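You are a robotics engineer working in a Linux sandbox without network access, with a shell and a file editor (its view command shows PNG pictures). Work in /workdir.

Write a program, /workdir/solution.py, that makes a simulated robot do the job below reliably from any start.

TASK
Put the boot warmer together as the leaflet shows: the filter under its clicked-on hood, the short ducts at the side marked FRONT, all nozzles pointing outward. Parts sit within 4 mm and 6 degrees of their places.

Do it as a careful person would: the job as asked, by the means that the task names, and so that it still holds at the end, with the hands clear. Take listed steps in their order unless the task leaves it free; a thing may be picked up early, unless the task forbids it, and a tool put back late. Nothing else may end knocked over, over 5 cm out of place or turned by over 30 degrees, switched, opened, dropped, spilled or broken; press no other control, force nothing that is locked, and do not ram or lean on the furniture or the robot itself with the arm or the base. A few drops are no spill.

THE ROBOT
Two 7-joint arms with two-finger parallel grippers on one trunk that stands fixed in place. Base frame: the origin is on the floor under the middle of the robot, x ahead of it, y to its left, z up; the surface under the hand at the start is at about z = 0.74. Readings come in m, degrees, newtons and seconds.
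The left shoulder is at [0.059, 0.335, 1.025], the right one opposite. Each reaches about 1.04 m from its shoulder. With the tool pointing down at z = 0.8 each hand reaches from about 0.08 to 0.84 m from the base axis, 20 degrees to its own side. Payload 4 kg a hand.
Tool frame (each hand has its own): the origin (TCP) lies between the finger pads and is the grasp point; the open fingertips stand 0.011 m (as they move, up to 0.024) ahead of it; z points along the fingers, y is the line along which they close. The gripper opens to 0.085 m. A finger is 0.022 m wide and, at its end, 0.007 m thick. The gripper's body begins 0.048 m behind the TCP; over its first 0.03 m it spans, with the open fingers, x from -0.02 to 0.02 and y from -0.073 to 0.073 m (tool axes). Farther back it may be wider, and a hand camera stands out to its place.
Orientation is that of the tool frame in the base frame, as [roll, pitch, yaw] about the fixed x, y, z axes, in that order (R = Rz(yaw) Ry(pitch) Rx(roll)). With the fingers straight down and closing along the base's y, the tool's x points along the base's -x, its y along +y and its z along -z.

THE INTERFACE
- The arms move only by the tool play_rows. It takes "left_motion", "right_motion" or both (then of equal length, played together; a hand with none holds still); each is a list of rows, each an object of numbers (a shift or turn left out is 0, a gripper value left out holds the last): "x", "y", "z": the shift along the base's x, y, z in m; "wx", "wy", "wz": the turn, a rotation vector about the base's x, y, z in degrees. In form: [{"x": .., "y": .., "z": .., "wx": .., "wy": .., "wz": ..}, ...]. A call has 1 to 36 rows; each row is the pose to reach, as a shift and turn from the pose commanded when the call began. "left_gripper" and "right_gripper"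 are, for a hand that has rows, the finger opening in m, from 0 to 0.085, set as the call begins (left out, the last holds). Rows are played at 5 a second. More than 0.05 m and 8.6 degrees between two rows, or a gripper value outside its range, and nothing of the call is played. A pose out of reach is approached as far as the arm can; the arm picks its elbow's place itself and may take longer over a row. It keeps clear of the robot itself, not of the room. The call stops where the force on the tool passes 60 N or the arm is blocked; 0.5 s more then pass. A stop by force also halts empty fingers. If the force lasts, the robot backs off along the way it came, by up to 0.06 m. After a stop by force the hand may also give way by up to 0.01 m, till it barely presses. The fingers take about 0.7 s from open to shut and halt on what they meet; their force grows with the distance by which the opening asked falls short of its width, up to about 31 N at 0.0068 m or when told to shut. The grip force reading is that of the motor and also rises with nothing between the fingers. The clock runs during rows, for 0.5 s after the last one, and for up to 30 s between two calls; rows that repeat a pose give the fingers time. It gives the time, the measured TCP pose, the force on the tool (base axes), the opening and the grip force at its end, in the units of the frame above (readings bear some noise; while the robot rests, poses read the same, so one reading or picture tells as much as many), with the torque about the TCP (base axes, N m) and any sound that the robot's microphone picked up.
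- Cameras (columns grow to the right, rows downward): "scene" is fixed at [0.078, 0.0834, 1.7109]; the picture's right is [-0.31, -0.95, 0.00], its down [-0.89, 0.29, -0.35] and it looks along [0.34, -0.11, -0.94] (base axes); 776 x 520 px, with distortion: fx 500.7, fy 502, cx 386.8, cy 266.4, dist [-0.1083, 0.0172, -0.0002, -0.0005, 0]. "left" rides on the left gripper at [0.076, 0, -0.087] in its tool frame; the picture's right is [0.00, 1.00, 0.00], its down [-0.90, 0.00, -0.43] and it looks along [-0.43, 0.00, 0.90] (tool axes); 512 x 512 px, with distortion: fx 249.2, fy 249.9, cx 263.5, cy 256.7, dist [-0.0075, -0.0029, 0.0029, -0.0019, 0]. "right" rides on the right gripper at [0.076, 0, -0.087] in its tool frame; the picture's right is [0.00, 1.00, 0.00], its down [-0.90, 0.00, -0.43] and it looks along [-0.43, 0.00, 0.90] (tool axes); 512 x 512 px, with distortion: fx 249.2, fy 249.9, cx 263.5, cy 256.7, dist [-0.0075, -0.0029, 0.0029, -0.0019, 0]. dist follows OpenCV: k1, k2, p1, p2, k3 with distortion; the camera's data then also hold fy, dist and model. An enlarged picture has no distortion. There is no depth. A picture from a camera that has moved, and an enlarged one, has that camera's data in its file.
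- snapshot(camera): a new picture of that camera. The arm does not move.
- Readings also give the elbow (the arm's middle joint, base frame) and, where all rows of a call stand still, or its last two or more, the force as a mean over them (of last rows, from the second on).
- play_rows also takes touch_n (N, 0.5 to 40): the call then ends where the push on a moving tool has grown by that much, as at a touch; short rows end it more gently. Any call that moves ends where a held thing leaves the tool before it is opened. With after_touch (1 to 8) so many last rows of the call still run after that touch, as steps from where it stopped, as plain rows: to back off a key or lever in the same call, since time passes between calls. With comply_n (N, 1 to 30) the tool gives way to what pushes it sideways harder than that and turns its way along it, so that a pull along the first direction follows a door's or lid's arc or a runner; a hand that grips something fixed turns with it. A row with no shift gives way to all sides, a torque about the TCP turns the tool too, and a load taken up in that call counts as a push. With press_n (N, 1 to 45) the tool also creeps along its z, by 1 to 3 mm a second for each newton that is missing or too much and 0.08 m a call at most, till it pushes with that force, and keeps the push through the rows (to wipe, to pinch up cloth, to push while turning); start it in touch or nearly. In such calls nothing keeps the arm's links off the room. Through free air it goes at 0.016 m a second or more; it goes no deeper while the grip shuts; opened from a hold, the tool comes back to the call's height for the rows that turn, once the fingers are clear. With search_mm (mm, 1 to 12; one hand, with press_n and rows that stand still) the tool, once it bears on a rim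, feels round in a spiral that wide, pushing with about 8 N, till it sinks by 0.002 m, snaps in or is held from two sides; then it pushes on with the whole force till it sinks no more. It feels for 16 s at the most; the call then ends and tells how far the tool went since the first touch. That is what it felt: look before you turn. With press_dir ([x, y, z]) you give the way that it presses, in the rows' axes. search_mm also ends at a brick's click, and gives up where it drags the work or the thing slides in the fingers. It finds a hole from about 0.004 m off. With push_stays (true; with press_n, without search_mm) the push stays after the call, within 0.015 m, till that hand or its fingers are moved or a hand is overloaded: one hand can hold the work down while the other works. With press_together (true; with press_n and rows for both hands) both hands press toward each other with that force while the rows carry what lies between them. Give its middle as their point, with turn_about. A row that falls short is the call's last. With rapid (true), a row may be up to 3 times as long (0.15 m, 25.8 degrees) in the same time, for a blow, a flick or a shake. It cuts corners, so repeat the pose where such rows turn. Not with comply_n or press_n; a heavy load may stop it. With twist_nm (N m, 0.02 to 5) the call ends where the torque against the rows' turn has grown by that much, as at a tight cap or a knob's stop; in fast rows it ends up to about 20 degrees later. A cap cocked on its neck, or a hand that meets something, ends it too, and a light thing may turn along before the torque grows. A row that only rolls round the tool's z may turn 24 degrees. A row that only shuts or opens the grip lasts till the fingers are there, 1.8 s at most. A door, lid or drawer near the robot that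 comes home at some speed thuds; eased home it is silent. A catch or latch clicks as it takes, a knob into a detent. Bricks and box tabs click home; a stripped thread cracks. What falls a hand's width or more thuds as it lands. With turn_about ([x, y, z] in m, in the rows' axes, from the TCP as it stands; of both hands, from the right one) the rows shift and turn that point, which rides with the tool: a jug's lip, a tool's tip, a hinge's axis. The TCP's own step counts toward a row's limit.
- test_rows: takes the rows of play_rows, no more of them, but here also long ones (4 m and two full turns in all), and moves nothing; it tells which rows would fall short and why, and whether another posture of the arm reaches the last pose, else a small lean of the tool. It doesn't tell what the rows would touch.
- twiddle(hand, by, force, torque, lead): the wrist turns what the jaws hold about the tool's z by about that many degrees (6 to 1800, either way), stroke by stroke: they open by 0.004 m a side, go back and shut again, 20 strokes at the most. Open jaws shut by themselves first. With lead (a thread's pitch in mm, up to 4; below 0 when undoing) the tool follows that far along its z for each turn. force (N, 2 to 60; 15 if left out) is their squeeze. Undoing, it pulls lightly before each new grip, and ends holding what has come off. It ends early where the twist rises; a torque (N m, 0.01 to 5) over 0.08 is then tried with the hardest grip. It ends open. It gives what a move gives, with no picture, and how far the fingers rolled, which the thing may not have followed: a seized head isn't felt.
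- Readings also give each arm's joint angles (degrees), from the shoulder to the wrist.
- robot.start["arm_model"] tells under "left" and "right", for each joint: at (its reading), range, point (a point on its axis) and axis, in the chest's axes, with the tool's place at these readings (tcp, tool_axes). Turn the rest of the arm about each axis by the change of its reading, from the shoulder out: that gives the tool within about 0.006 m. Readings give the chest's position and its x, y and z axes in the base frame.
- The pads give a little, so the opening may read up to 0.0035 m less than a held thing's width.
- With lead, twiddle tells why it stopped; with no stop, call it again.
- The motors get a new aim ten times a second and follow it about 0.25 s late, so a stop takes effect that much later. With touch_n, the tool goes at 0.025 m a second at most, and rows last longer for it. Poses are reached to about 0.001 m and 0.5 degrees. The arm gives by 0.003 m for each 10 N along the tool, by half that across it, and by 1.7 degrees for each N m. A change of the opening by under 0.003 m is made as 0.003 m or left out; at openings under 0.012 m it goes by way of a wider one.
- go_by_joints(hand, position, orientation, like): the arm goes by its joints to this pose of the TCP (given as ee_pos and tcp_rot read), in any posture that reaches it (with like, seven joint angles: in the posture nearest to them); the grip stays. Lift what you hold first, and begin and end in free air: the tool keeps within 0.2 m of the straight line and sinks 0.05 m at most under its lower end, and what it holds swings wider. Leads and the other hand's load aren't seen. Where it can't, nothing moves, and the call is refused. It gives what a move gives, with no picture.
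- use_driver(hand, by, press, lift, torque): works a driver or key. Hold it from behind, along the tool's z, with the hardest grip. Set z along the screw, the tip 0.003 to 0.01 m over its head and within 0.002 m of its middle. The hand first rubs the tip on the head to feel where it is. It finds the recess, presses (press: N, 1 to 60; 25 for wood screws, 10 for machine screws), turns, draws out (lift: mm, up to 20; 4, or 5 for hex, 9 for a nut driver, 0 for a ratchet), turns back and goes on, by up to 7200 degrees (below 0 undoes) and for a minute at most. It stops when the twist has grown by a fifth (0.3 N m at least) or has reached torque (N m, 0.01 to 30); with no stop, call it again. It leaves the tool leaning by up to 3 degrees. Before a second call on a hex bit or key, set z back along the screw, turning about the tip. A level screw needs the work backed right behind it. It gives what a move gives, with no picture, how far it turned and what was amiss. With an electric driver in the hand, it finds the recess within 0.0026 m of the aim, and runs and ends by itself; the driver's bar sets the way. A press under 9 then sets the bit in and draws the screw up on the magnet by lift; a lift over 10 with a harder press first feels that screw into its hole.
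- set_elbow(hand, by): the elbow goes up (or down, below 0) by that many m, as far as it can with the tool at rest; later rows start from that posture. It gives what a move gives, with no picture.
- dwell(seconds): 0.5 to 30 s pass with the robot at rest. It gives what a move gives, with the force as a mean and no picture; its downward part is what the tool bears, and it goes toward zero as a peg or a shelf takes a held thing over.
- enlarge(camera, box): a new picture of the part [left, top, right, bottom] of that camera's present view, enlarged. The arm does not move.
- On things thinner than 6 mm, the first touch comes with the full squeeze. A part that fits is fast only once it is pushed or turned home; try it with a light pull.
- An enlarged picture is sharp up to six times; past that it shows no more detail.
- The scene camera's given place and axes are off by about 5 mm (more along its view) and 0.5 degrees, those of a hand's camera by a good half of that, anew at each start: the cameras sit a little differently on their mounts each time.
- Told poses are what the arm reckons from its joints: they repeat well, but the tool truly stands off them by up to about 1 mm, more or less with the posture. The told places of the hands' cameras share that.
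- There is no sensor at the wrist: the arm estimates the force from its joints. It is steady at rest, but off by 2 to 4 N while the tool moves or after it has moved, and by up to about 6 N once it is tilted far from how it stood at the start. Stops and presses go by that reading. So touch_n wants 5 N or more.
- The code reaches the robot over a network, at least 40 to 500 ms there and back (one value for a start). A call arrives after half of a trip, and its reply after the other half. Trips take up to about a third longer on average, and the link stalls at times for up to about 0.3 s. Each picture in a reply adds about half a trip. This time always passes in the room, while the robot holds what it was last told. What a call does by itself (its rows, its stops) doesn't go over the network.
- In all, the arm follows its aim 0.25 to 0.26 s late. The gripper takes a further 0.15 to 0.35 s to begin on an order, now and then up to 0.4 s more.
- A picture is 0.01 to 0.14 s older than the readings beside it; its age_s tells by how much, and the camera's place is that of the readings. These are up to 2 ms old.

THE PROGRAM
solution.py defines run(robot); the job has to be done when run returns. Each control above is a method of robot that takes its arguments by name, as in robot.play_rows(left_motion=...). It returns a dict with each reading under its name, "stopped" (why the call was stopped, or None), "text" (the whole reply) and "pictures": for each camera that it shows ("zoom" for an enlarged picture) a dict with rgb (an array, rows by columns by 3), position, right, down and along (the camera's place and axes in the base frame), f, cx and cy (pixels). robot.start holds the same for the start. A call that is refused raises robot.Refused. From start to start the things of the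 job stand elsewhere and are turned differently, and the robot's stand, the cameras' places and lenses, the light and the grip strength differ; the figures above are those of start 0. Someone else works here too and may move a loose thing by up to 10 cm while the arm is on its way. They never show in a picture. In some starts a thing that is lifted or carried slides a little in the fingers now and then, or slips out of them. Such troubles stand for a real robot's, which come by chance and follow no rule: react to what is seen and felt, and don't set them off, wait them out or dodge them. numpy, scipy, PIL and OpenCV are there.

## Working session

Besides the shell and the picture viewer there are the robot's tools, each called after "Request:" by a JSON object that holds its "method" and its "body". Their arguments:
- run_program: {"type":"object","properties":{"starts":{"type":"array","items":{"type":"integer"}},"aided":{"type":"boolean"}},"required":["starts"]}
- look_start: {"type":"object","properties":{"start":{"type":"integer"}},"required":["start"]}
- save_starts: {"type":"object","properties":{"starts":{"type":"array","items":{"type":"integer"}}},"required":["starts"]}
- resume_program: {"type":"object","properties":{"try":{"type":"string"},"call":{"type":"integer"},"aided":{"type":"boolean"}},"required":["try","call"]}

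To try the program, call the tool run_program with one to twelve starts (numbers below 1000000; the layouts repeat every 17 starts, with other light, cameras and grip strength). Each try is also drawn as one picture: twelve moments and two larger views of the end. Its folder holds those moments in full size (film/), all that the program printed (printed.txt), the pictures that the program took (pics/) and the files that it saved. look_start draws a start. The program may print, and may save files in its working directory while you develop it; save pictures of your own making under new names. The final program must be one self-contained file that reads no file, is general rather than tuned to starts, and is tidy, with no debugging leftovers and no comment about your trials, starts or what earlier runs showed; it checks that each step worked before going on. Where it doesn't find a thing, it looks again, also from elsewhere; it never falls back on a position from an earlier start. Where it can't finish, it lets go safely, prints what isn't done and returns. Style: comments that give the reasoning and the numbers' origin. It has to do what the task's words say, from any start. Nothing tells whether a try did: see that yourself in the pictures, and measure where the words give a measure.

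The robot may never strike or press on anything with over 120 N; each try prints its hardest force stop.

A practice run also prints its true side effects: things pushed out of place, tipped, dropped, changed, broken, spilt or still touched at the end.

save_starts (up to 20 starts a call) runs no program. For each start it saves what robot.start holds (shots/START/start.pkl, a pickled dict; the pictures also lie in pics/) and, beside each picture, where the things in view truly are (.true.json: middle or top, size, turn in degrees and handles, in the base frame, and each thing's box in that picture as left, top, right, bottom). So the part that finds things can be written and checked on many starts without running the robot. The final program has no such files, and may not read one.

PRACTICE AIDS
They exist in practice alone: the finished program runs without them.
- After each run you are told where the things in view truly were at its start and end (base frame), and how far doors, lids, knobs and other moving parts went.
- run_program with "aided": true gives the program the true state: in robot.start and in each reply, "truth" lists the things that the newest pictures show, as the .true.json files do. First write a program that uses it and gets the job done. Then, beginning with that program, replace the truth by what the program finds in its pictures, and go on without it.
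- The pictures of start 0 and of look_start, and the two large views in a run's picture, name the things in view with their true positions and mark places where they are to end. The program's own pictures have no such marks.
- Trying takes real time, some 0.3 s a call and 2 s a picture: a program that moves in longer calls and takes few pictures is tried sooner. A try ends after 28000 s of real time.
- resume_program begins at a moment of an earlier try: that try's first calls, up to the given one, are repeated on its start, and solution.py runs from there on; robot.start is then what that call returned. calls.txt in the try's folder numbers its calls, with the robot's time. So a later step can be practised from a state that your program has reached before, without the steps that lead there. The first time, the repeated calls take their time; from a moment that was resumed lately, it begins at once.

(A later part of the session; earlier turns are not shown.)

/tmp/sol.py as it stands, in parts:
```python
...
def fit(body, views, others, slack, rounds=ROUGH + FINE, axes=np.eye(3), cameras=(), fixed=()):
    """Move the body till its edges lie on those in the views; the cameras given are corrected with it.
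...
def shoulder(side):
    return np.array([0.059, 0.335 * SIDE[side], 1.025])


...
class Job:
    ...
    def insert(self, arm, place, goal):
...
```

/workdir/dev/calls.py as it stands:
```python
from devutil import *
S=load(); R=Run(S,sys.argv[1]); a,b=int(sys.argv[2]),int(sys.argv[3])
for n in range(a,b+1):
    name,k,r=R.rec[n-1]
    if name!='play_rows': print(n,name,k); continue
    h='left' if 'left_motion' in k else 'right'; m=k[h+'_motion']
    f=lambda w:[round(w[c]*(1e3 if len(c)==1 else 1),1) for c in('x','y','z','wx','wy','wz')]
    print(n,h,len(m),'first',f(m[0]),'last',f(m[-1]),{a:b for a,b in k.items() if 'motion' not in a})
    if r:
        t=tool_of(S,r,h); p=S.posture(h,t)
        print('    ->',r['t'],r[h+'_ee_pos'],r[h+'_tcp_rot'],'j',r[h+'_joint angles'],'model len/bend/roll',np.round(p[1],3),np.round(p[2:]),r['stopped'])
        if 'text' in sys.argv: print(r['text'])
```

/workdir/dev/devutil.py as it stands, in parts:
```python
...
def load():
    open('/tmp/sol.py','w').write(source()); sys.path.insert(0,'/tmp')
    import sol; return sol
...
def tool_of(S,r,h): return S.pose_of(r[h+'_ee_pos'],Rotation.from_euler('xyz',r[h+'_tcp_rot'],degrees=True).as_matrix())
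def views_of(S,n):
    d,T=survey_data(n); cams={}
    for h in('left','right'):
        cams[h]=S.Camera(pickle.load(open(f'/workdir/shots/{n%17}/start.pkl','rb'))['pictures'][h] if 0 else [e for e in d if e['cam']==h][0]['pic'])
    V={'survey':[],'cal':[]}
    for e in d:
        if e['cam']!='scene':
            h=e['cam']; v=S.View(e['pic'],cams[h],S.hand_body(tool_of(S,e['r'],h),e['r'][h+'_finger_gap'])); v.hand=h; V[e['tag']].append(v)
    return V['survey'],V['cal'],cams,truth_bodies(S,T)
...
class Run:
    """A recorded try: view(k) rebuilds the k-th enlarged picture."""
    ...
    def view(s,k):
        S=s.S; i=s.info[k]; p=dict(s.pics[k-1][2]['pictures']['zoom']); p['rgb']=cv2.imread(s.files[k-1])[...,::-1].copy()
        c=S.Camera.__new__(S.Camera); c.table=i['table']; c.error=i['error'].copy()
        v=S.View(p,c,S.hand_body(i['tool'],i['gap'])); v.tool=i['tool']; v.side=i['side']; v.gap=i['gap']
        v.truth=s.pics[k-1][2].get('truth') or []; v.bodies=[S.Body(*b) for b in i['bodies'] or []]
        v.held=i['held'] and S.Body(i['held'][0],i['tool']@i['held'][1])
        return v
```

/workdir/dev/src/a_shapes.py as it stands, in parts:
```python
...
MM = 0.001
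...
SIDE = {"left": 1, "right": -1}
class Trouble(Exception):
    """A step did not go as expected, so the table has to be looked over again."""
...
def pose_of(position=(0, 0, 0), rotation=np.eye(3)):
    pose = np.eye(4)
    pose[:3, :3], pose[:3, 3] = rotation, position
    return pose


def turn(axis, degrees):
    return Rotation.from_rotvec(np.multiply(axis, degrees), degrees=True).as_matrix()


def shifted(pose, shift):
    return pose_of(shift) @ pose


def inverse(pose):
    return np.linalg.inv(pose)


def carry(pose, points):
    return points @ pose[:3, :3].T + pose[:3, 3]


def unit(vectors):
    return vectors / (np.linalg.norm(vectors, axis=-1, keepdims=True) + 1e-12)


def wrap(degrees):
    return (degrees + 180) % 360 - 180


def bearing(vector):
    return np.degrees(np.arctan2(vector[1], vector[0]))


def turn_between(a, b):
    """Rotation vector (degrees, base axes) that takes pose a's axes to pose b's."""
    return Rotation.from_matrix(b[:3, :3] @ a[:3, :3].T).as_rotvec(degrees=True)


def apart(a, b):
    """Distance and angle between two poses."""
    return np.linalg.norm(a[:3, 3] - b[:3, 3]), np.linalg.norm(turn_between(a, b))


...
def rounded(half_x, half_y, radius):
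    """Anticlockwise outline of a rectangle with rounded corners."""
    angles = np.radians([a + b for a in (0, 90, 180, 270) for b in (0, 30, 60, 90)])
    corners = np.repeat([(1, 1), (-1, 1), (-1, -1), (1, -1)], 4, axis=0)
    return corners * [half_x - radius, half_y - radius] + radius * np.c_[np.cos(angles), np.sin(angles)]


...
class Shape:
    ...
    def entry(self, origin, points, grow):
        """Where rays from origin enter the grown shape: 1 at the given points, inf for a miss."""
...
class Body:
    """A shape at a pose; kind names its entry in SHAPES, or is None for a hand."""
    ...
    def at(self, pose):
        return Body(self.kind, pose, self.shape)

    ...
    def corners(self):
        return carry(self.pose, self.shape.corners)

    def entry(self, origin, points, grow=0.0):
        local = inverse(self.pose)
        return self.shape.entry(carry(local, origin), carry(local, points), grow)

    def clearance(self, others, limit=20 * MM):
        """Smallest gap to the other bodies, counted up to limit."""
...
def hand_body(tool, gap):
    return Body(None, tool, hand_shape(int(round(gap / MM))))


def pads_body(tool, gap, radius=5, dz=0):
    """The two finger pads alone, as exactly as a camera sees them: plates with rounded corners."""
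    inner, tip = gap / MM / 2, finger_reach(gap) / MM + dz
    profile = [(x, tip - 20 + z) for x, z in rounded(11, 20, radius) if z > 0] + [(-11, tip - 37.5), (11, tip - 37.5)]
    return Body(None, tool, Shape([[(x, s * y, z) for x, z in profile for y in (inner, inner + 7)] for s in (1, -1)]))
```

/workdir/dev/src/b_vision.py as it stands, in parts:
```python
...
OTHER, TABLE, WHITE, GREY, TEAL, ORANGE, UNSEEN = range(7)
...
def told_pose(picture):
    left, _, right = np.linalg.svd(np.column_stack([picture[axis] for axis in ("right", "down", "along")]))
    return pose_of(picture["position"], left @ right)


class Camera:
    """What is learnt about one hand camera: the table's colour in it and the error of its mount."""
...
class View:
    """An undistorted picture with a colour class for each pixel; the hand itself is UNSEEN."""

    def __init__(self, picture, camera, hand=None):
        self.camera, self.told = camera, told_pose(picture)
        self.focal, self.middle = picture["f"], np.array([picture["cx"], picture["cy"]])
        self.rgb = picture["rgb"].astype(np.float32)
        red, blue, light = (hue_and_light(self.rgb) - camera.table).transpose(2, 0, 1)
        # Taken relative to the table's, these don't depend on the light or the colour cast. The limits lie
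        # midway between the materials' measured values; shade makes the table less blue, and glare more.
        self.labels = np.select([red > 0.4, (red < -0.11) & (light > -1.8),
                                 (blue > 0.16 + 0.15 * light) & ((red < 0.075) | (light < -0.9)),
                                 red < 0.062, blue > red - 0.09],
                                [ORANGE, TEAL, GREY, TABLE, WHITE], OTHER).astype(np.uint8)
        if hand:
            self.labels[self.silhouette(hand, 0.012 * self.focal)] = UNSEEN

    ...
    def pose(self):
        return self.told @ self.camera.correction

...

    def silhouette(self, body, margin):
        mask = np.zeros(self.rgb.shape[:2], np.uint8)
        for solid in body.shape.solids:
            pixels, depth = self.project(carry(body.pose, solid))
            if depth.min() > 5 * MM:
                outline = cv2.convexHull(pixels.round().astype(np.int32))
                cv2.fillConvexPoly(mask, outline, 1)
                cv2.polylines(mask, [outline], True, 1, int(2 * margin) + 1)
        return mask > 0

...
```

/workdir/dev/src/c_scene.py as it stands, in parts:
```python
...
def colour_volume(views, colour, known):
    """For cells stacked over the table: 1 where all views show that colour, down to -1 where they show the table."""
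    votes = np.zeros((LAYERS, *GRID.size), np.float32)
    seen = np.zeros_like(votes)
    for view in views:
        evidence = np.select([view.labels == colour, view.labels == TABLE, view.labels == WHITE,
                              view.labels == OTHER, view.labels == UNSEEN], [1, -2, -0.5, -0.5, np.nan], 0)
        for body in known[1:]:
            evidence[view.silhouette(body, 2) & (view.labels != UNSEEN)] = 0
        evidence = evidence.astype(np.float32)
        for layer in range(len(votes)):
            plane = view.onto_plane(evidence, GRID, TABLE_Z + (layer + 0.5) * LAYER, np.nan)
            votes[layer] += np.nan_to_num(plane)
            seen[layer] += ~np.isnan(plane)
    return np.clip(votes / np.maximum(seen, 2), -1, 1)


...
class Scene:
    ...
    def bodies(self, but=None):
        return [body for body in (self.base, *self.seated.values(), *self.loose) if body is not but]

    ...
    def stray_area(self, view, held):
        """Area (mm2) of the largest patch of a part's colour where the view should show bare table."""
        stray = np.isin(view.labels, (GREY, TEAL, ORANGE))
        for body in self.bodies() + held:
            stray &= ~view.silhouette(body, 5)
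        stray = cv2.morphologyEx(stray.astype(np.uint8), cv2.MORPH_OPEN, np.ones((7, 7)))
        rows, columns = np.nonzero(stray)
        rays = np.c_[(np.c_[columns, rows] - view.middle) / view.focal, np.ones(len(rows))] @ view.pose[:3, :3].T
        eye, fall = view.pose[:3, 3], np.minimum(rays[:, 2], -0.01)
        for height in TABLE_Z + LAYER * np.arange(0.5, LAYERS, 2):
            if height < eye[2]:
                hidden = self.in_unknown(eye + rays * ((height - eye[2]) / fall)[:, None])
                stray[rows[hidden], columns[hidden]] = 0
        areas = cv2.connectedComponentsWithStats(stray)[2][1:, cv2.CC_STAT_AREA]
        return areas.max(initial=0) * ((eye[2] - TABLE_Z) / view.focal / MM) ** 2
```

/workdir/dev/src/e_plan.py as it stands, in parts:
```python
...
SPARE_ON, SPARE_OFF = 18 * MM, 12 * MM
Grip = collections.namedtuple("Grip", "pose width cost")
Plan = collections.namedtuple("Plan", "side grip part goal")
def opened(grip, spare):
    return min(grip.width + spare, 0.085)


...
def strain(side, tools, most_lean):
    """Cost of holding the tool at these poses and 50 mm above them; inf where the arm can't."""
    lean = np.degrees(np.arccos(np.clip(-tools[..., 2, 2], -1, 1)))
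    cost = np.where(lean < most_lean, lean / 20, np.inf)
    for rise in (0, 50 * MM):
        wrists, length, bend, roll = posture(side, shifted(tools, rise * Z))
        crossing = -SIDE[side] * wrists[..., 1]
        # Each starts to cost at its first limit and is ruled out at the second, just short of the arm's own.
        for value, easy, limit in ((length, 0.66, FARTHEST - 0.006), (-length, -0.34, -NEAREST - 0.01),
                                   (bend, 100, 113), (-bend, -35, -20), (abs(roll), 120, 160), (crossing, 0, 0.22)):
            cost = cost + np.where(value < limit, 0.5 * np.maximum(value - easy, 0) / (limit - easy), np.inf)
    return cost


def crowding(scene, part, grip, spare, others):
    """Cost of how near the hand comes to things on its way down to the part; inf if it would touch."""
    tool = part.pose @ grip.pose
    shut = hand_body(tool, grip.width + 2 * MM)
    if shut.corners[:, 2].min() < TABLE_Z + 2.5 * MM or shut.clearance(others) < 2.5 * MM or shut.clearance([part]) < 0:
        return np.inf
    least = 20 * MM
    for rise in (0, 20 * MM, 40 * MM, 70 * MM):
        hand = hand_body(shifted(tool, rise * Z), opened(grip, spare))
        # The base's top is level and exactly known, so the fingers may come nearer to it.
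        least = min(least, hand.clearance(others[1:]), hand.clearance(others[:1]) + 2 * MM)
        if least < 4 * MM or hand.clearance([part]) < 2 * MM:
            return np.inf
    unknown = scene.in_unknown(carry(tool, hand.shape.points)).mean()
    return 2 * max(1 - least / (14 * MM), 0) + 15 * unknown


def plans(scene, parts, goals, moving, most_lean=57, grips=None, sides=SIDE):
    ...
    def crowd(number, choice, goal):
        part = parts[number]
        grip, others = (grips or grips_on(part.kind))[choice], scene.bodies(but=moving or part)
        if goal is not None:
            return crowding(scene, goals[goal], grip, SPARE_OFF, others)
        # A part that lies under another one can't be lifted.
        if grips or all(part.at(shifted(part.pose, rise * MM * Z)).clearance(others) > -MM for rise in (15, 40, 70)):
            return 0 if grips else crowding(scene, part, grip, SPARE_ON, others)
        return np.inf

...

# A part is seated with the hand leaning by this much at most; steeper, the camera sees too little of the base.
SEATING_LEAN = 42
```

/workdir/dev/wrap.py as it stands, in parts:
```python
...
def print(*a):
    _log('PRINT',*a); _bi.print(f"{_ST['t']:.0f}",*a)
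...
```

View /tmp/m.png

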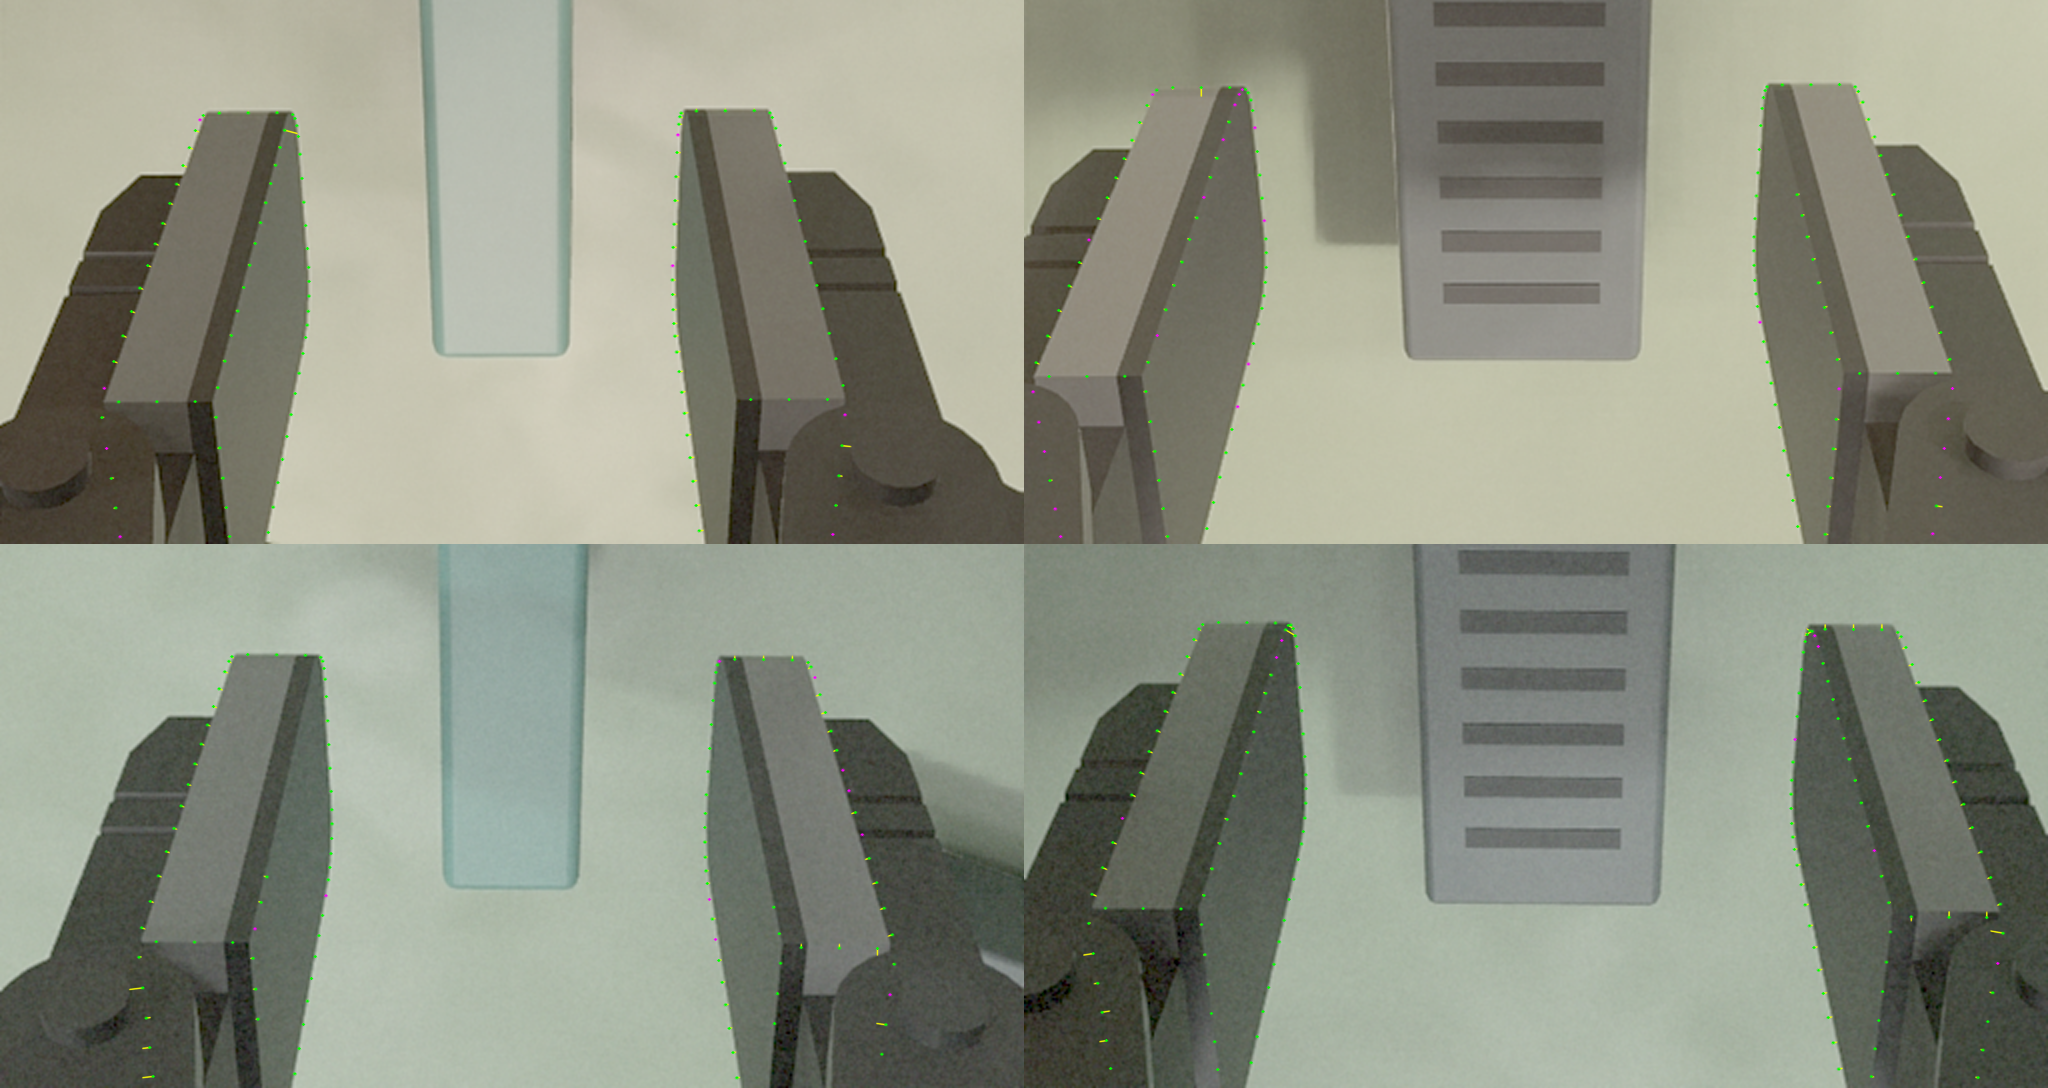

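```bash
cd /workdir/dev && sed -i 's/for y in (inner, inner + 7)\]/for y in (inner, inner + 6.7)]/' src/a_shapes.py && cat > t9.py <<'E'
from devutil import *
S=load()
for name,cal,pad in (('010_start2',range(6,17,2),(31,81)),('010_start2',range(19,30,2),(31,81))):
    R=Run(S,name); V=[R.view(k) for k in cal]
    base=S.Body('base',[b for b in R.view(pad[0]).bodies if b.kind=='base'][0].pose)
    for rounds in ([(7,False),(4,False),(2,False)]+S.FINE,[(7,False)]*3+[(4,False)]*3+[(2.5,False)]*3+S.FINE*2,[(7,False)]*6):
        cams={}
        for v in V: v.camera=cams.setdefault(v.side,v.camera); v.camera.error=np.zeros(6)
        fixed=[]
        for k in pad:
            v=R.view(k); v.labels[:]=0; v.camera=cams[v.side]; fixed.append((v,S.pads_body(v.tool,v.gap)))
        b,res=S.fit(base,V,[],S.STANDING,rounds,cameras=list(cams.values()),fixed=fixed)
        print(res.round(3),(b.centre*1e3).round(1),[(c.error/S.IN_SI).round(2).tolist() for c in cams.values()])
        print('   ',[(v.side[0],((a.centre-b.centre)*1e3).round(1)[:2].tolist(),S.turn_between(b.pose,a.pose)[2].round(2)) for v in V for a,r in [S.fit(b,[v],[],S.STANDING,[(5,False)]+S.FINE)]])
E
python3 t9.py | sed 's/np.float64//g'; python3 calls.py 010_start2 7 12
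```

```text
0.075 [528.4  60.  767.9] [[-0.15, 1.64, -5.48, 0.04, 0.14, -0.59], [-2.34, -0.31, -4.15, -0.24, 0.42, 0.27]]
    [('l', [-1.7, -0.9], (0.16)), ('l', [0.0, -0.1], (0.05)), ('l', [-0.0, -0.0], (0.04)), ('r', [-0.0, 0.0], (-0.06)), ('r', [0.0, 0.1], (-0.02)), ('r', [0.0, 0.0], (-0.03))]
0.071 [528.4  60.  767.9] [[-0.14, 1.64, -5.47, 0.04, 0.14, -0.59], [-2.35, -0.31, -4.15, -0.25, 0.43, 0.26]]
    [('l', [-1.7, -1.0], (0.16)), ('l', [0.0, -0.1], (0.04)), ('l', [-0.1, -0.0], (0.04)), ('r', [-0.0, 0.0], (-0.05)), ('r', [0.0, 0.0], (-0.02)), ('r', [0.0, 0.0], (-0.03))]
0.237 [528.4  59.8 768. ] [[-0.29, 1.5, -5.57, -0.02, 0.21, -0.68], [-2.24, -0.3, -4.12, -0.23, 0.41, 0.27]]
    [('l', [-1.2, -0.3], (0.21)), ('l', [-0.2, 0.1], (0.1)), ('l', [0.5, -0.2], (0.1)), ('r', [-0.1, 0.3], (-0.13)), ('r', [0.1, 0.3], (-0.08)), ('r', [0.1, 0.0], (-0.08))]
0.097 [528.3  60.2 768. ] [[-2.3, -0.31, -4.14, -0.24, 0.4, 0.26], [-0.06, 1.66, -5.27, 0.04, 0.09, -0.65]]
    [('r', [0.2, -0.1], (-0.06)), ('r', [0.1, 0.2], (-0.05)), ('r', [-0.2, -0.1], (-0.04)), ('l', [-0.7, -1.8], (0.21)), ('l', [0.1, -0.0], (0.08)), ('l', [-0.1, -0.2], (0.06))]
0.096 [528.3  60.2 768. ] [[-2.29, -0.31, -4.13, -0.24, 0.4, 0.26], [-0.06, 1.65, -5.28, 0.04, 0.09, -0.65]]
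    [('r', [0.2, -0.1], (-0.06)), ('r', [0.1, 0.2], (-0.05)), ('r', [-0.2, -0.1], (-0.04)), ('l', [-0.7, -1.8], (0.21)), ('l', [0.1, -0.0], (0.08)), ('l', [-0.1, -0.2], (0.06))]
0.276 [528.5  59.8 768.1] [[-2.01, -0.2, -4.08, -0.19, 0.35, 0.34], [-0.36, 1.73, -5.6, 0.02, 0.22, -0.66]]
    [('r', [-0.0, 0.4], (-0.17)), ('r', [0.1, 0.5], (-0.14)), ('r', [-0.1, -0.0], (-0.12)), ('l', [-0.8, -0.5], (0.26)), ('l', [-0.3, -0.0], (0.15)), ('l', [0.5, -0.1], (0.12))]
7 right 3 first [-0.1, 0.5, 0.1, -0.1, 0.0, 0.2] last [-0.1, 0.5, 0.1, -0.1, 0.0, 0.2] {}
    -> 7.6 [0.2806, -0.5198, 1.1202] [-180.0, 0.0, 90.0] j [-35.1, -3.3, 5.5, 96.1, 0.3, 87.2, 130.5] model len/bend/roll 0.497 [  87. -130.] None
8 left 3 first [0.0, 0.0, 29.3, 0.0, 0.0, 0.0] last [0.0, 0.0, 87.8, 0.0, 0.0, 0.0] {}
    -> 8.9 [0.5019, 0.2793, 1.1106] [-179.7, 0.0, 179.7] j [-33.2, 36.4, -79.5, 71.3, 35.9, 98.8, 143.0] model len/bend/roll 0.596 [ 89. 173.] None
9 left 5 first [-25.1, -15.2, -0.6, 0.2, -2.3, 5.1] last [-125.8, -77.3, -0.6, 2.9, -11.8, 25.2] {}
    -> 10.8 [0.3757, 0.2022, 1.1093] [179.9, 12.0, -155.0] j [-52.6, 10.0, -94.1, 96.2, 21.3, 80.3, 111.0] model len/bend/roll 0.492 [ 77. 121.] None
10 left 3 first [0.4, -0.2, 0.7, -0.1, -0.0, -0.0] last [0.4, -0.2, 0.7, -0.1, -0.0, -0.0] {}
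    -> 12.0 [0.3767, 0.2022, 1.1104] [179.9, 12.0, -155.0] j [-52.2, 10.1, -93.6, 95.9, 21.4, 80.5, 111.1] model len/bend/roll 0.494 [ 78. 122.] None
11 enlarge {'camera': 'left', 'box': [0, 0, 512, 512]}
12 enlarge {'camera': 'left', 'box': [52, 87, 251, 286]}
```

```bash
cd /workdir/dev && python3 - <<'E'
from devutil import *
S=load(); R=Run(S,'010_start2'); unit=S.unit
for h in('left','right'):
  rs=[r for name,k,r in R.rec if r and h+'_motion' in k]
  for r in rs[5:150:24]:
    t=tool_of(S,r,h); w=t[:3,3]-S.HAND_LENGTH*t[:3,2]; e=np.array(r[h+'_elbow'])
    links=[S.Z,unit(e-S.shoulder(h)),unit(w-e),t[:3,2]]
    hinges=[S.Y]+[unit(np.cross(a,b)) for a,b in zip(links,links[1:])]+[t[:3,1]]
    ab=lambda ax,a,b:np.degrees(np.arctan2(np.cross(a,b)@ax,a@b))
    rolls=[ab(l,a,b) for l,a,b in zip(links,hinges,hinges[1:])]; bends=[ab(hh,a,b) for hh,a,b in zip(hinges[1:],links,links[1:])]
    print(h,np.round(r[h+'_joint angles']),np.round(rolls),np.round(bends))
import json
for n in range(17):
    d=pickle.load(open(f'/workdir/shots/{n}/start.pkl','rb')); T=json.load(open(glob.glob(f'/workdir/shots/{n}/**/*scene*.true.json',recursive=True)[0]))
    T=T if isinstance(T,list) else list(T.values())[0]
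    print(n,[(t['name'][-7:],t['centre'][:2],t['yaw']) for t in T if t['name'] in('boot warmer base','boot warmer leaflet')])
E
```

```text
left [ -3.  26. -16.  62.   2.  92. -91.] [  3. -17.   2.  88.] [26. 62. 92.]
left [ 16.  38. -24.  75.  16.  70. -33.] [-16. -26.  17. 146.] [38. 75. 71.]
left [ 20.  38. -20.  86.  19.  54. -37.] [-20. -21.  20. 142.] [38. 86. 55.]
left [ 18.  43. -20.  81.  17.  58. -34.] [-18. -22.  18. 145.] [43. 81. 59.]
left [ 22.  37. -16.  81.  12.  62. -32.] [-22. -17.  13. 147.] [37. 81. 62.]
left [ 70.  44.  57.  85. -48.  81. -43.] [-69.  54. -48. 136.] [46. 84. 80.]
left [ 56.  48.  48.  84. -37.  64.   7.] [ -55.   46.  -37. -174.] [49. 82. 64.]
right [ 37.  33. -13.  50.   7.  98. -36.] [  36.   15.   -8. -142.] [34. 50. 98.]
right [-10.  -4.  17.  96.   2.  87.  95.] [171. 163.  -1.  86.] [ 4. 96. 87.]
right [ 36.  36.  -8.  86.  29.  48. 111.] [ 35.  10. -31.  70.] [36. 86. 48.]
right [ 47.  40.  14.  83. -11.  58. -39.] [  46.  -12.   10. -140.] [40. 83. 58.]
right [ 31.  42.  -3.  56.   2.  81. 137.] [31.  5. -4. 44.] [43. 56. 81.]
right [ 28.  48.  -8.  37.   1. 100. 139.] [27. 10. -3. 42.] [ 49.  37. 100.]
right [ 39.  42.  17.  52. -11.  87. -35.] [  39.  -15.   10. -144.] [43. 51. 87.]Traceback (most recent call last):
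  File "<stdin>", line 16, in <module>
TypeError: 'float' object is not iterable
```

```bash
cd /workdir/dev && python3 - <<'E'
import json,glob
for n in range(17):
    T=json.load(open(glob.glob(f'/workdir/shots/{n}/**/*scene*.true.json',recursive=True)[0]))
    T=[v for v in T.values() if isinstance(v,list)][0]
    print(n,[(t['name'][-7:],t['centre'][:2],t['yaw']) for t in T if t['name'] in('boot warmer base','boot warmer leaflet')], sorted((t['centre'][1],t['centre'][0]) for t in T if 'duct' in t['name'] or 'nozz' in t['name'])[::7])
E
cat t7.py
```

```text
0 [('er base', [0.524, 0.057], -173.0), ('leaflet', [0.788, 0.0], -82.0)] [(-0.194, 0.403), (0.283, 0.56)]
1 [('er base', [0.467, 0.01], -88.0), ('leaflet', [0.746, -0.08], -87.0)] [(-0.283, 0.537), (0.233, 0.403)]
2 [('er base', [0.528, 0.06], -99.0), ('leaflet', [0.787, 0.105], -95.0)] [(-0.228, 0.441), (0.31, 0.599)]
3 [('er base', [0.555, 0.026], -96.0)] [(-0.232, 0.449), (0.286, 0.676)]
4 [('er base', [0.548, -0.091], 95.0), ('leaflet', [0.769, -0.118], -85.0)] [(-0.357, 0.589), (0.141, 0.541)]
5 [('er base', [0.64, 0.091], -44.0), ('leaflet', [0.871, 0.156], -45.0)] [(-0.194, 0.743), (0.26, 0.595)]
6 [('er base', [0.519, -0.109], -86.0)] [(-0.385, 0.553), (0.145, 0.445)]
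7 [('er base', [0.563, 0.115], -100.0), ('leaflet', [0.823, 0.122], -102.0)] [(-0.136, 0.431), (0.36, 0.415)]
8 [('er base', [0.527, -0.114], -96.0), ('leaflet', [0.741, -0.196], -92.0)] [(-0.409, 0.483), (0.161, 0.558)]
9 [('er base', [0.633, 0.077], -60.0)] [(-0.208, 0.77), (0.269, 0.572)]
10 [('er base', [0.468, -0.013], -101.0), ('leaflet', [0.718, 0.04], -81.0)] [(-0.251, 0.535), (0.239, 0.367)]
11 [('er base', [0.611, 0.055], -47.0)] [(-0.197, 0.751), (0.226, 0.448)]
12 [('er base', [0.534, 0.125], -10.0), ('leaflet', [0.779, 0.014], -93.0)] [(-0.101, 0.318), (0.361, 0.343)]
13 [('er base', [0.49, -0.009], -7.0), ('leaflet', [0.717, -0.074], -89.0)] [(-0.279, 0.333), (0.184, 0.474)]
14 [('er base', [0.596, 0.073], 134.0), ('leaflet', [0.77, 0.29], -44.0)] [(-0.196, 0.557), (0.29, 0.542)]
15 [('er base', [0.493, 0.019], -98.0), ('leaflet', [0.718, 0.047], -84.0)] [(-0.29, 0.449), (0.239, 0.277)]
16 [('er base', [0.557, 0.121], -85.0), ('leaflet', [0.781, 0.024], -94.0)] [(-0.085, 0.338), (0.353, 0.526)]
from devutil import *
import time
from multiprocessing import Pool
S=load(); cv2.setNumThreads(1)
def desc(p):
    a=p.part.pose@p.grip.pose; b=p.goal.pose@p.grip.pose; l=lambda t:int(round(np.degrees(np.arcsin(-t[2,0]))))
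    return f"{p.part.kind[:2]}:{p.side[0]}w{p.grip.width*1e3:.0f}t{l(a)}/{l(b)}c{p.grip.cost:.1f}"
def one(n):
    W,C,cams,B=views_of(S,n); t0=time.time()
    base=S.find_base(W)
    base,res=S.fit(base,C,[],S.STANDING,[(6,False),(4,False),(2,False)]+S.FINE,cameras=list(cams.values()))
    base=S.face_front(base,W+C)
    sc=S.Scene(W,base,[]); t1=time.time(); s=f'{n} {len(sc.seated)} {len(sc.loose)} spots {len(sc.free_spots())} stray {[int(sc.stray_area(v,[])) for v in W]} {[sc.gone_from(v,[]) for v in W if sc.gone_from(v,[])]}\n   '
    H=(sc.unknown*np.arange(1,41)[:,None,None]).max(0); im=np.dstack([H*6]*3).astype(np.uint8)
    for b in sc.bodies(): im[S.GRID.cell(S.carry(b.pose,b.shape.points))]=PAL[S.COLOUR[b.kind]] if b.kind!='base' else (255,0,0)
    for p in sc.free_spots(): cv2.circle(im,tuple(map(int,S.GRID.cell(p)))[::-1],3,(0,255,0),-1)
    for place in range(10):
        goal=S.seat(base,place); parts=[b for b in sc.loose if b.kind==goal.kind]
        p=next(S.plans(sc,parts,[goal],None,S.SEATING_LEAN),None)
        if p is None:
            p=S.detour(sc,parts[0],goal)
            if p is None: s+=' NONE'; break
            s+=' ['+desc(p)+']'; sc.loose.remove(p.part); sc.loose.append(p.goal)
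            p=next(S.plans(sc,[p.goal],[goal],None,S.SEATING_LEAN),None)
        s+=' '+desc(p); sc.loose.remove(p.part); sc.seated[place]=goal
    return s+f' t {t1-t0:.0f} {time.time()-t1:.0f}',im[::-1,::-1]
ims=[]
with Pool(2) as p:
    for s,im in p.imap(one,[int(a) for a in sys.argv[1:]] or STARTS): print(s); ims.append(im)
save(cv2.resize(tile(ims,4),None,fx=1.4,fy=1.4))
```

```bash
cd /workdir/dev && cp -r src src_v1 && cat > src/d_arm.py <<'E'
# ---------------------------------------------------------------- the arms

# From the arm model: shoulder to elbow, elbow to wrist, and wrist to TCP.
UPPER_ARM, FOREARM, HAND_LENGTH = 0.4208, 0.3143, 0.3095
# Shoulder-to-wrist distances that the arm follows; stretched straight it would be 0.735.
NEAREST, FARTHEST = 0.28, 0.722
# With the elbow right over the shoulder the first joint has no defined angle and wanders off to its stop.
ELBOW_OUT = 15
# A move by the joints may sink 50 mm; from this height the fingertips then still clear the leaflet (1.005).
HIGH = 1.11


def shoulder(side):
    return np.array([0.059, 0.335 * SIDE[side], 1.025])


def hand_down(position, heading, tilt=0):
    """Fingers down, with the camera on the heading's side and the hand leaning that way by tilt."""
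    return pose_of(position, turn(Z, heading) @ turn(Y, tilt) @ turn(X, 180))


def upright(tool):
    return hand_down(tool[:3, 3], bearing(tool[:3, 1]) + 90)


def at_height(tool, height):
    return shifted(tool, (height - tool[2, 3]) * Z)


def drawn_back(tool, distance):
    return shifted(tool, -distance * tool[:3, 2])


def posture(side, tools):
    """With the elbow up and a little out: the wrists, their distances from the shoulder, and the joint angles."""
    wrists = tools[..., :3, 3] - HAND_LENGTH * tools[..., :3, 2]
    length = np.linalg.norm(wrists - shoulder(side), axis=-1, keepdims=True)
    outward = unit(wrists - shoulder(side))
    along = (UPPER_ARM ** 2 - FOREARM ** 2 + length ** 2) / (2 * length)
    up = unit(Z - outward * outward[..., 2:])
    up = unit(up + np.tan(np.radians(ELBOW_OUT)) * SIDE[side] * np.cross(up, outward))
    elbow = outward * along + up * np.sqrt(np.maximum(UPPER_ARM ** 2 - along ** 2, MM ** 2))
    links = [Z, unit(elbow), unit(outward * length - elbow), tools[..., :3, 2]]
    hinges = [Y, *(unit(np.cross(a, b)) for a, b in itertools.pairwise(links)), -tools[..., :3, 1]]
    # The chain rolls about each link and bends about each hinge; the right arm's readings are mirrored.
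    chain = [vector for pair in zip(hinges, links) for vector in pair] + hinges[-1:]
    joints = np.stack([np.arctan2((np.cross(a, b) * axis).sum(-1), (a * b).sum(-1))
                       for a, axis, b in zip(chain, chain[1:], chain[2:])], -1)
    return wrists, length[..., 0], np.degrees(joints) * [-SIDE[side], 1, SIDE[side], 1, SIDE[side], 1, SIDE[side]]


def within_reach(side, tool):
    """The pose, shifted level toward or away from the shoulder if the arm could not follow it."""
    line = tool[:3, 3] - HAND_LENGTH * tool[:3, 2] - shoulder(side)
    least, most = np.sqrt(np.maximum(np.square([NEAREST, FARTHEST]) - line[2] ** 2, 0.01))
    radius = np.linalg.norm(line[:2])
    return shifted(tool, [*(line[:2] * (np.clip(radius, least, most) / radius - 1)), 0])


def line_between(start, goal, swing=0.0, step=35 * MM):
    """Poses from start to goal, no more than a row apart, that swing by so many degrees about the vertical."""
    rest = turn_between(start, pose_of(rotation=turn(Z, -swing)) @ goal)
    shift = goal[:3, 3] - start[:3, 3]
    count = int(np.ceil(max(np.linalg.norm(shift) / step, np.hypot(swing, np.linalg.norm(rest)) / 7.5, 1)))
    return [pose_of(start[:3, 3] + shift * s, turn(Z, swing * s) @ turn(rest, s) @ start[:3, :3])
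            for s in np.arange(1, count + 1) / count]


class Link:
    """Passes calls on to the robot, and keeps the latest readings and whether a click has been heard."""

    def __init__(self, robot):
        self.robot, self.readings, self.clicked = robot, dict(robot.start), False

    def call(self, control, **arguments):
        try:
            reply = getattr(self.robot, control)(**arguments)
        except self.robot.Refused as refusal:
            raise Trouble(f"a call was refused ({refusal})") from refusal
        self.readings.update(reply)
        self.clicked |= any(sound in str(reply.get("heard")) for sound in ("snap", "click"))
        return reply


class Arm:
    """One arm with its gripper and camera."""

    def __init__(self, link, side):
        self.link, self.side = link, side
        self.held = None  # the part in the fingers, posed in the tool frame
        picture = self.picture([0, 0, 512, 512])
        self.camera = Camera(picture)
        self.mount = inverse(self.tool) @ told_pose(picture)
        self.focal, self.middle = picture["f"], np.array([picture["cx"], picture["cy"]])

    def reading(self, name):
        return self.link.readings[f"{self.side}_{name}"]

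    @property
    def tool(self):
        axes = Rotation.from_euler("xyz", self.reading("tcp_rot"), degrees=True)
        return pose_of(self.reading("ee_pos"), axes.as_matrix())

    @property
    def gap(self):
        return self.reading("finger_gap")

    def load(self, tool=None):
        """The held part, if any, in a list, as it stands with the tool at that pose."""
        return [self.held.at((self.tool if tool is None else tool) @ self.held.pose)] if self.held else []

    def picture(self, frame):
        return self.link.call("enlarge", camera=self.side, box=frame)["pictures"]["zoom"]

    def picture_of(self, *bodies):
        """A picture of these bodies, enlarged up to five times; without any, the whole picture."""
        if not bodies:
            return self.picture([0, 0, 512, 512])
        local = carry(inverse(self.tool @ self.mount), np.vstack([body.corners for body in bodies]))
        pixels = np.clip(self.middle + self.focal * local[:, :2] / np.maximum(local[:, 2:], MM), 0, 512)
        size = int(np.clip(1.15 * np.ptp(pixels, axis=0).max() + 24, 104, 512))
        corner = np.clip((pixels.min(0) + pixels.max(0) - size) / 2, 0, 512 - size).astype(int)
        return self.picture([*corner.tolist(), *(corner + size).tolist()])

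    def play(self, poses, gap=None, **options):
        """Run through the poses; returns why the arm stopped early, or None."""
        if gap is not None:
            options[self.side + "_gripper"] = float(gap)
        # 20 rows turn by 150 degrees at most, so their rotation vectors are unambiguous.
        for first in range(0, len(poses), 20):
            now = self.tool
            if first and apart(now, poses[first - 1])[0] > 20 * MM:
                return "out of reach"
            batch = line_between(now, poses[first]) + poses[first + 1:first + 20]
            rows = [dict(zip(("x", "y", "z", "wx", "wy", "wz"),
                             map(float, [*(pose[:3, 3] - now[:3, 3]), *turn_between(now, pose)]))) for pose in batch]
            stop = self.link.call("play_rows", **{self.side + "_motion": rows}, **options)["stopped"]
            # The thinnest part is 14 mm thick.
            if self.held and self.gap < 6 * MM:
                kind, self.held = self.held.kind, None
                raise Trouble(f"the {kind} slipped out of the fingers")
            if stop:
                return stop
        return None

    def follow(self, poses, gap=None):
        """Move through free air; any stop or falling short is trouble."""
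        poses = [within_reach(self.side, pose) for pose in poses]
        stop = self.play(poses, gap)
        distance, angle = apart(self.tool, poses[-1])
        if stop or distance > 20 * MM or angle > 6:
            raise Trouble(f"the {self.side} hand did not get through: {stop or 'out of reach'}")

    def move(self, goal, gap=None, step=35 * MM):
        """Go straight to a pose and come to rest; the two extra rows let the arm's lag run out."""
        self.follow(line_between(self.tool, goal, step=step) + [goal] * 2, gap)

    def settle(self, goal):
        """Go to a pose as exactly as the arm can, correcting by the pose that it reports."""
        for _ in range(3):
            distance, angle = apart(self.tool, goal)
            if distance < 0.4 * MM and angle < 0.3:
                return
            self.move(goal)
        distance, angle = apart(self.tool, goal)
        if distance > 2 * MM or angle > 1.5:
            raise Trouble(f"the {self.side} hand cannot take up its pose")

    def feel_to(self, goal):
        """Go slowly to a pose until something is touched; returns how much of the way is then left."""
        way = unit(goal[:3, 3] - self.tool[:3, 3])
        # 8 N is well over the force reading's error, and in rows of 3 mm the arm's lag adds little to it.
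        self.play(line_between(self.tool, goal, step=3 * MM), touch_n=8)
        return (goal[:3, 3] - self.tool[:3, 3]) @ way

    def press(self, force, **options):
        self.play([self.tool] * 4, press_n=force, press_dir=[0, 0, -1], **options)

    def press_till_click(self, forces):
        for force in forces:
            self.press(force)
            if self.link.clicked:
                break
        # A push leaves the arm's aim well under its pose; this takes most of that back.
        self.press(6)

    def set_gap(self, gap):
        self.play([self.tool], gap)

    def is_clear(self, tool, obstacles, floor):
        moving = [hand_body(tool, self.gap)] + self.load(tool)
        return all(body.corners[:, 2].min() > floor and body.clearance(obstacles) > 14 * MM for body in moving)

    def way_across(self, start, goal):
        """The shortest way between two poses that keeps the wrist's joints off their stops (117 and 175 degrees)."""
        swing = wrap(bearing(goal[:3, 1]) - bearing(start[:3, 1]))
        a, b, ways = upright(start), upright(goal), []
        for turned in swing + np.array([0, -360, 360]):
            ways += [line_between(start, goal, turned),
                     line_between(start, a) + line_between(a, b, turned) + line_between(b, goal)]

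        def excess(way):
            joints = posture(self.side, np.array(way))[2]
            rolls = np.unwrap([self.reading("joint angles")[6], *joints[:, 6]], period=360)[1:]
            return max(abs(rolls).max() - 168, joints[:, 5].max() - 113, 15 - joints[:, 5].min(), 0) + len(way) / 20

        return min(([within_reach(self.side, pose) for pose in way] for way in ways), key=excess)

    def travel(self, goal, obstacles, floor):
        """Go up or down, across above floor and the obstacles, and down to the lowest clear pose over goal."""
        start = self.tool
        while goal[2, 3] < 1.2 and not self.is_clear(within_reach(self.side, goal), obstacles, floor):
            goal = shifted(goal, 10 * MM * Z)
        for level in goal[2, 3] + np.arange(0, 0.35, 15 * MM):
            first = within_reach(self.side, at_height(start, level))
            across = self.way_across(first, at_height(goal, level))
            if all(self.is_clear(pose, obstacles, floor) for pose in [first] + across):
                break
        self.follow(line_between(start, at_height(start, level)) + across + line_between(across[-1], goal) + [goal] * 2)

    def swing_over(self, goal):
        """Take the empty hand high over a pose by its joints, which also sets the elbow where posture() has it."""
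        if self.tool[2, 3] < HIGH - 30 * MM:
            clear = at_height(self.tool, max(self.tool[2, 3], 1.02))
            self.follow(line_between(self.tool, clear) + line_between(clear, at_height(upright(clear), HIGH)))
        goal = within_reach(self.side, goal if goal[2, 3] > HIGH - 30 * MM else at_height(upright(goal), HIGH))
        try:
            self.link.call("go_by_joints", hand=self.side, position=goal[:3, 3].tolist(),
                           orientation=Rotation.from_matrix(goal[:3, :3]).as_euler("xyz", degrees=True).tolist(),
                           like=posture(self.side, goal)[2].tolist())
        except Trouble:
            self.travel(goal, [], 0)
        self.move(goal)
E
python3 - <<'E'
p='/workdir/dev/src/e_plan.py'; s=open(p).read()
s=s.replace('''        wrists, length, bend, roll = posture(side, shifted(tools, rise * Z))
        crossing = -SIDE[side] * wrists[..., 1]''','''        wrists, length, joints = posture(side, shifted(tools, rise * Z))
        bend, roll, crossing = joints[..., 5], joints[..., 6], -SIDE[side] * wrists[..., 1]''')
s=s.replace('''    for rise in (0, 20 * MM, 40 * MM, 70 * MM):
        hand = hand_body(shifted(tool, rise * Z), opened(grip, spare))''','''    for back in (70 * MM, 40 * MM, 20 * MM, 0):
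        hand = hand_body(drawn_back(tool, back), opened(grip, spare))''')
s=s.replace("on its way down to the part","on its way to the part")
s=s.replace("for rise in (15, 40, 70)","for rise in (20, 40, 70)")
s=s.replace('''

# A part is seated with the hand leaning by this much at most; steeper, the camera sees too little of the base.
SEATING_LEAN = 42
''','''

def watching_pose(arm, scene, plan):
    """Where the idle hand's camera best sees the plan's part come down, well away from the working hand."""
    part = plan.goal.at(shifted(plan.goal.pose, 40 * MM * Z))
    tools = np.array([plan.part.pose, part.pose]) @ plan.grip.pose
    busy = np.vstack([tools[:, :2, 3], posture(plan.side, tools)[0][:, :2]])
    in_the_way = scene.bodies(but=plan.part) + [hand_body(tools[1], plan.grip.width)]
    points = carry(part.pose, part.shape.points[::3])
    own_sight = unit((tools[1] @ arm.mount)[:3, 3] - part.centre)

    def cost(tool):
        eye = (tool @ arm.mount)[:3, 3]
        hidden = np.any([body.entry(eye, points) < 1 for body in in_the_way], axis=0).mean()
        nearness = max(0.3 - np.linalg.norm(busy - tool[:2, 3], axis=1).min(), 0)
        # Two lines of sight fix a depth best where they cross squarely.
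        return strain(arm.side, tool, 60) + 6 * hidden + 30 * nearness + 3 * (unit(eye - part.centre) @ own_sight) ** 2

    # The hand points at the part, with its camera under or over it; the part is in view either way.
    return min((hand_down([*(part.centre + radius * turn(Z, SIDE[arm.side] * around) @ X)[:2], HIGH - 20 * MM],
                          SIDE[arm.side] * around + flip, tilt)
                for around in range(60, 136, 15) for radius in (0.36, 0.44, 0.52) for flip, tilt in ((0, 55), (180, -50))),
               key=cost)
''')
s=s.replace('''Grip = collections''','''# A part is seated with the hand leaning by this much at most; steeper, the camera sees too little of the base.
SEATING_LEAN = 42
Grip = collections''')
open(p,'w').write(s)
p='/workdir/dev/src/b_vision.py'; s=open(p).read()
s=s.replace("def __init__(self, picture, camera, hand=None):","def __init__(self, picture, camera, hands):")
s=s.replace('''        if hand:
            self.labels[self.silhouette(hand, 0.012 * self.focal)] = UNSEEN''','''        for hand in hands:
            self.labels[self.silhouette(hand, 2 * MM)] = UNSEEN''')
s=s.replace("the hand itself is UNSEEN","the robot's hands are UNSEEN")
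s=s.replace('''    def silhouette(self, body, margin):
        mask''','''    def silhouette(self, body, margin):
        """The pixels that the body covers when grown by margin."""
        mask''')
s=s.replace("cv2.polylines(mask, [outline], True, 1, int(2 * margin) + 1)","cv2.polylines(mask, [outline], True, 1, int(2 * margin * self.focal / max(depth.mean(), 0.15)) + 1)")
open(p,'w').write(s)
p='/workdir/dev/src/c_scene.py'; s=open(p).read()
s=s.replace("view.silhouette(body, 2)","view.silhouette(body, 3 * MM)").replace("view.silhouette(body, 5)","view.silhouette(body, 5 * MM)")
open(p,'w').write(s)
p='/workdir/dev/src/a_shapes.py'; s=open(p).read()
s=s.replace("def pads_body(tool, gap, radius=5, dz=0):","def pads_body(tool, gap):").replace(" / MM + dz"," / MM").replace("rounded(11, 20, radius)","rounded(11, 20, 5)")
open(p,'w').write(s)
p='/workdir/dev/devutil.py'; s=open(p).read()
s=s.replace("S.hand_body(tool_of(S,e['r'],h),e['r'][h+'_finger_gap']))","[S.hand_body(tool_of(S,e['r'],h),e['r'][h+'_finger_gap'])])")
s=s.replace("v=S.View(p,c,S.hand_body(i['tool'],i['gap']))","v=S.View(p,c,[S.hand_body(*h) for h in i.get('hands',[(i['tool'],i['gap'])])])")
open(p,'w').write(s)
E
python3 - <<'E'
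import sys; sys.path.insert(0,'/workdir/dev')
from devutil import *
S=load(); R=Run(S,'010_start2')
for h in('left','right'):
  rs=[r for name,k,r in R.rec if r and h+'_motion' in k]
  for r in rs[5:100:24]: print(h,np.round(r[h+'_joint angles']),S.posture(h,tool_of(S,r,h))[2].round())
print(R.pics[20][2].keys())
t=S.hand_down([.4,.1,1],37,25); print(S.apart(S.upright(t),S.hand_down([.4,.1,1],37)))
E
```

```text
left [ -3.  26. -16.  62.   2.  92. -91.] [ -8.  27. -27.  62.   6.  93. -95.]
left [ 16.  38. -24.  75.  16.  70. -33.] [ 18.  37. -23.  74.  15.  70. -33.]
left [ 20.  38. -20.  86.  19.  54. -37.] [ 18.  38. -23.  86.  21.  56. -39.]
left [ 18.  43. -20.  81.  17.  58. -34.] [ 18.  43. -22.  81.  17.  59. -35.]
right [ 37.  33. -13.  50.   7.  98. -36.] [ 33.  34. -22.  49.  12.  99. -40.]
right [-10.  -4.  17.  96.   2.  87.  95.] [-132.   10. -116.   96.    9.   88.   83.]
right [ 36.  36.  -8.  86.  29.  48. 111.] [ 27.  37. -24.  86.  41.  53. 103.]
right [ 47.  40.  14.  83. -11.  58. -39.] [ 26.  41. -22.  82.  17.  59. -61.]
dict_keys(['stopped', 'text', '2.41 times; it has an f, cx and cy of its own', 'truth', 'pictures'])
(np.float64(0.0), np.float64(4.130381250995679e-15))
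```

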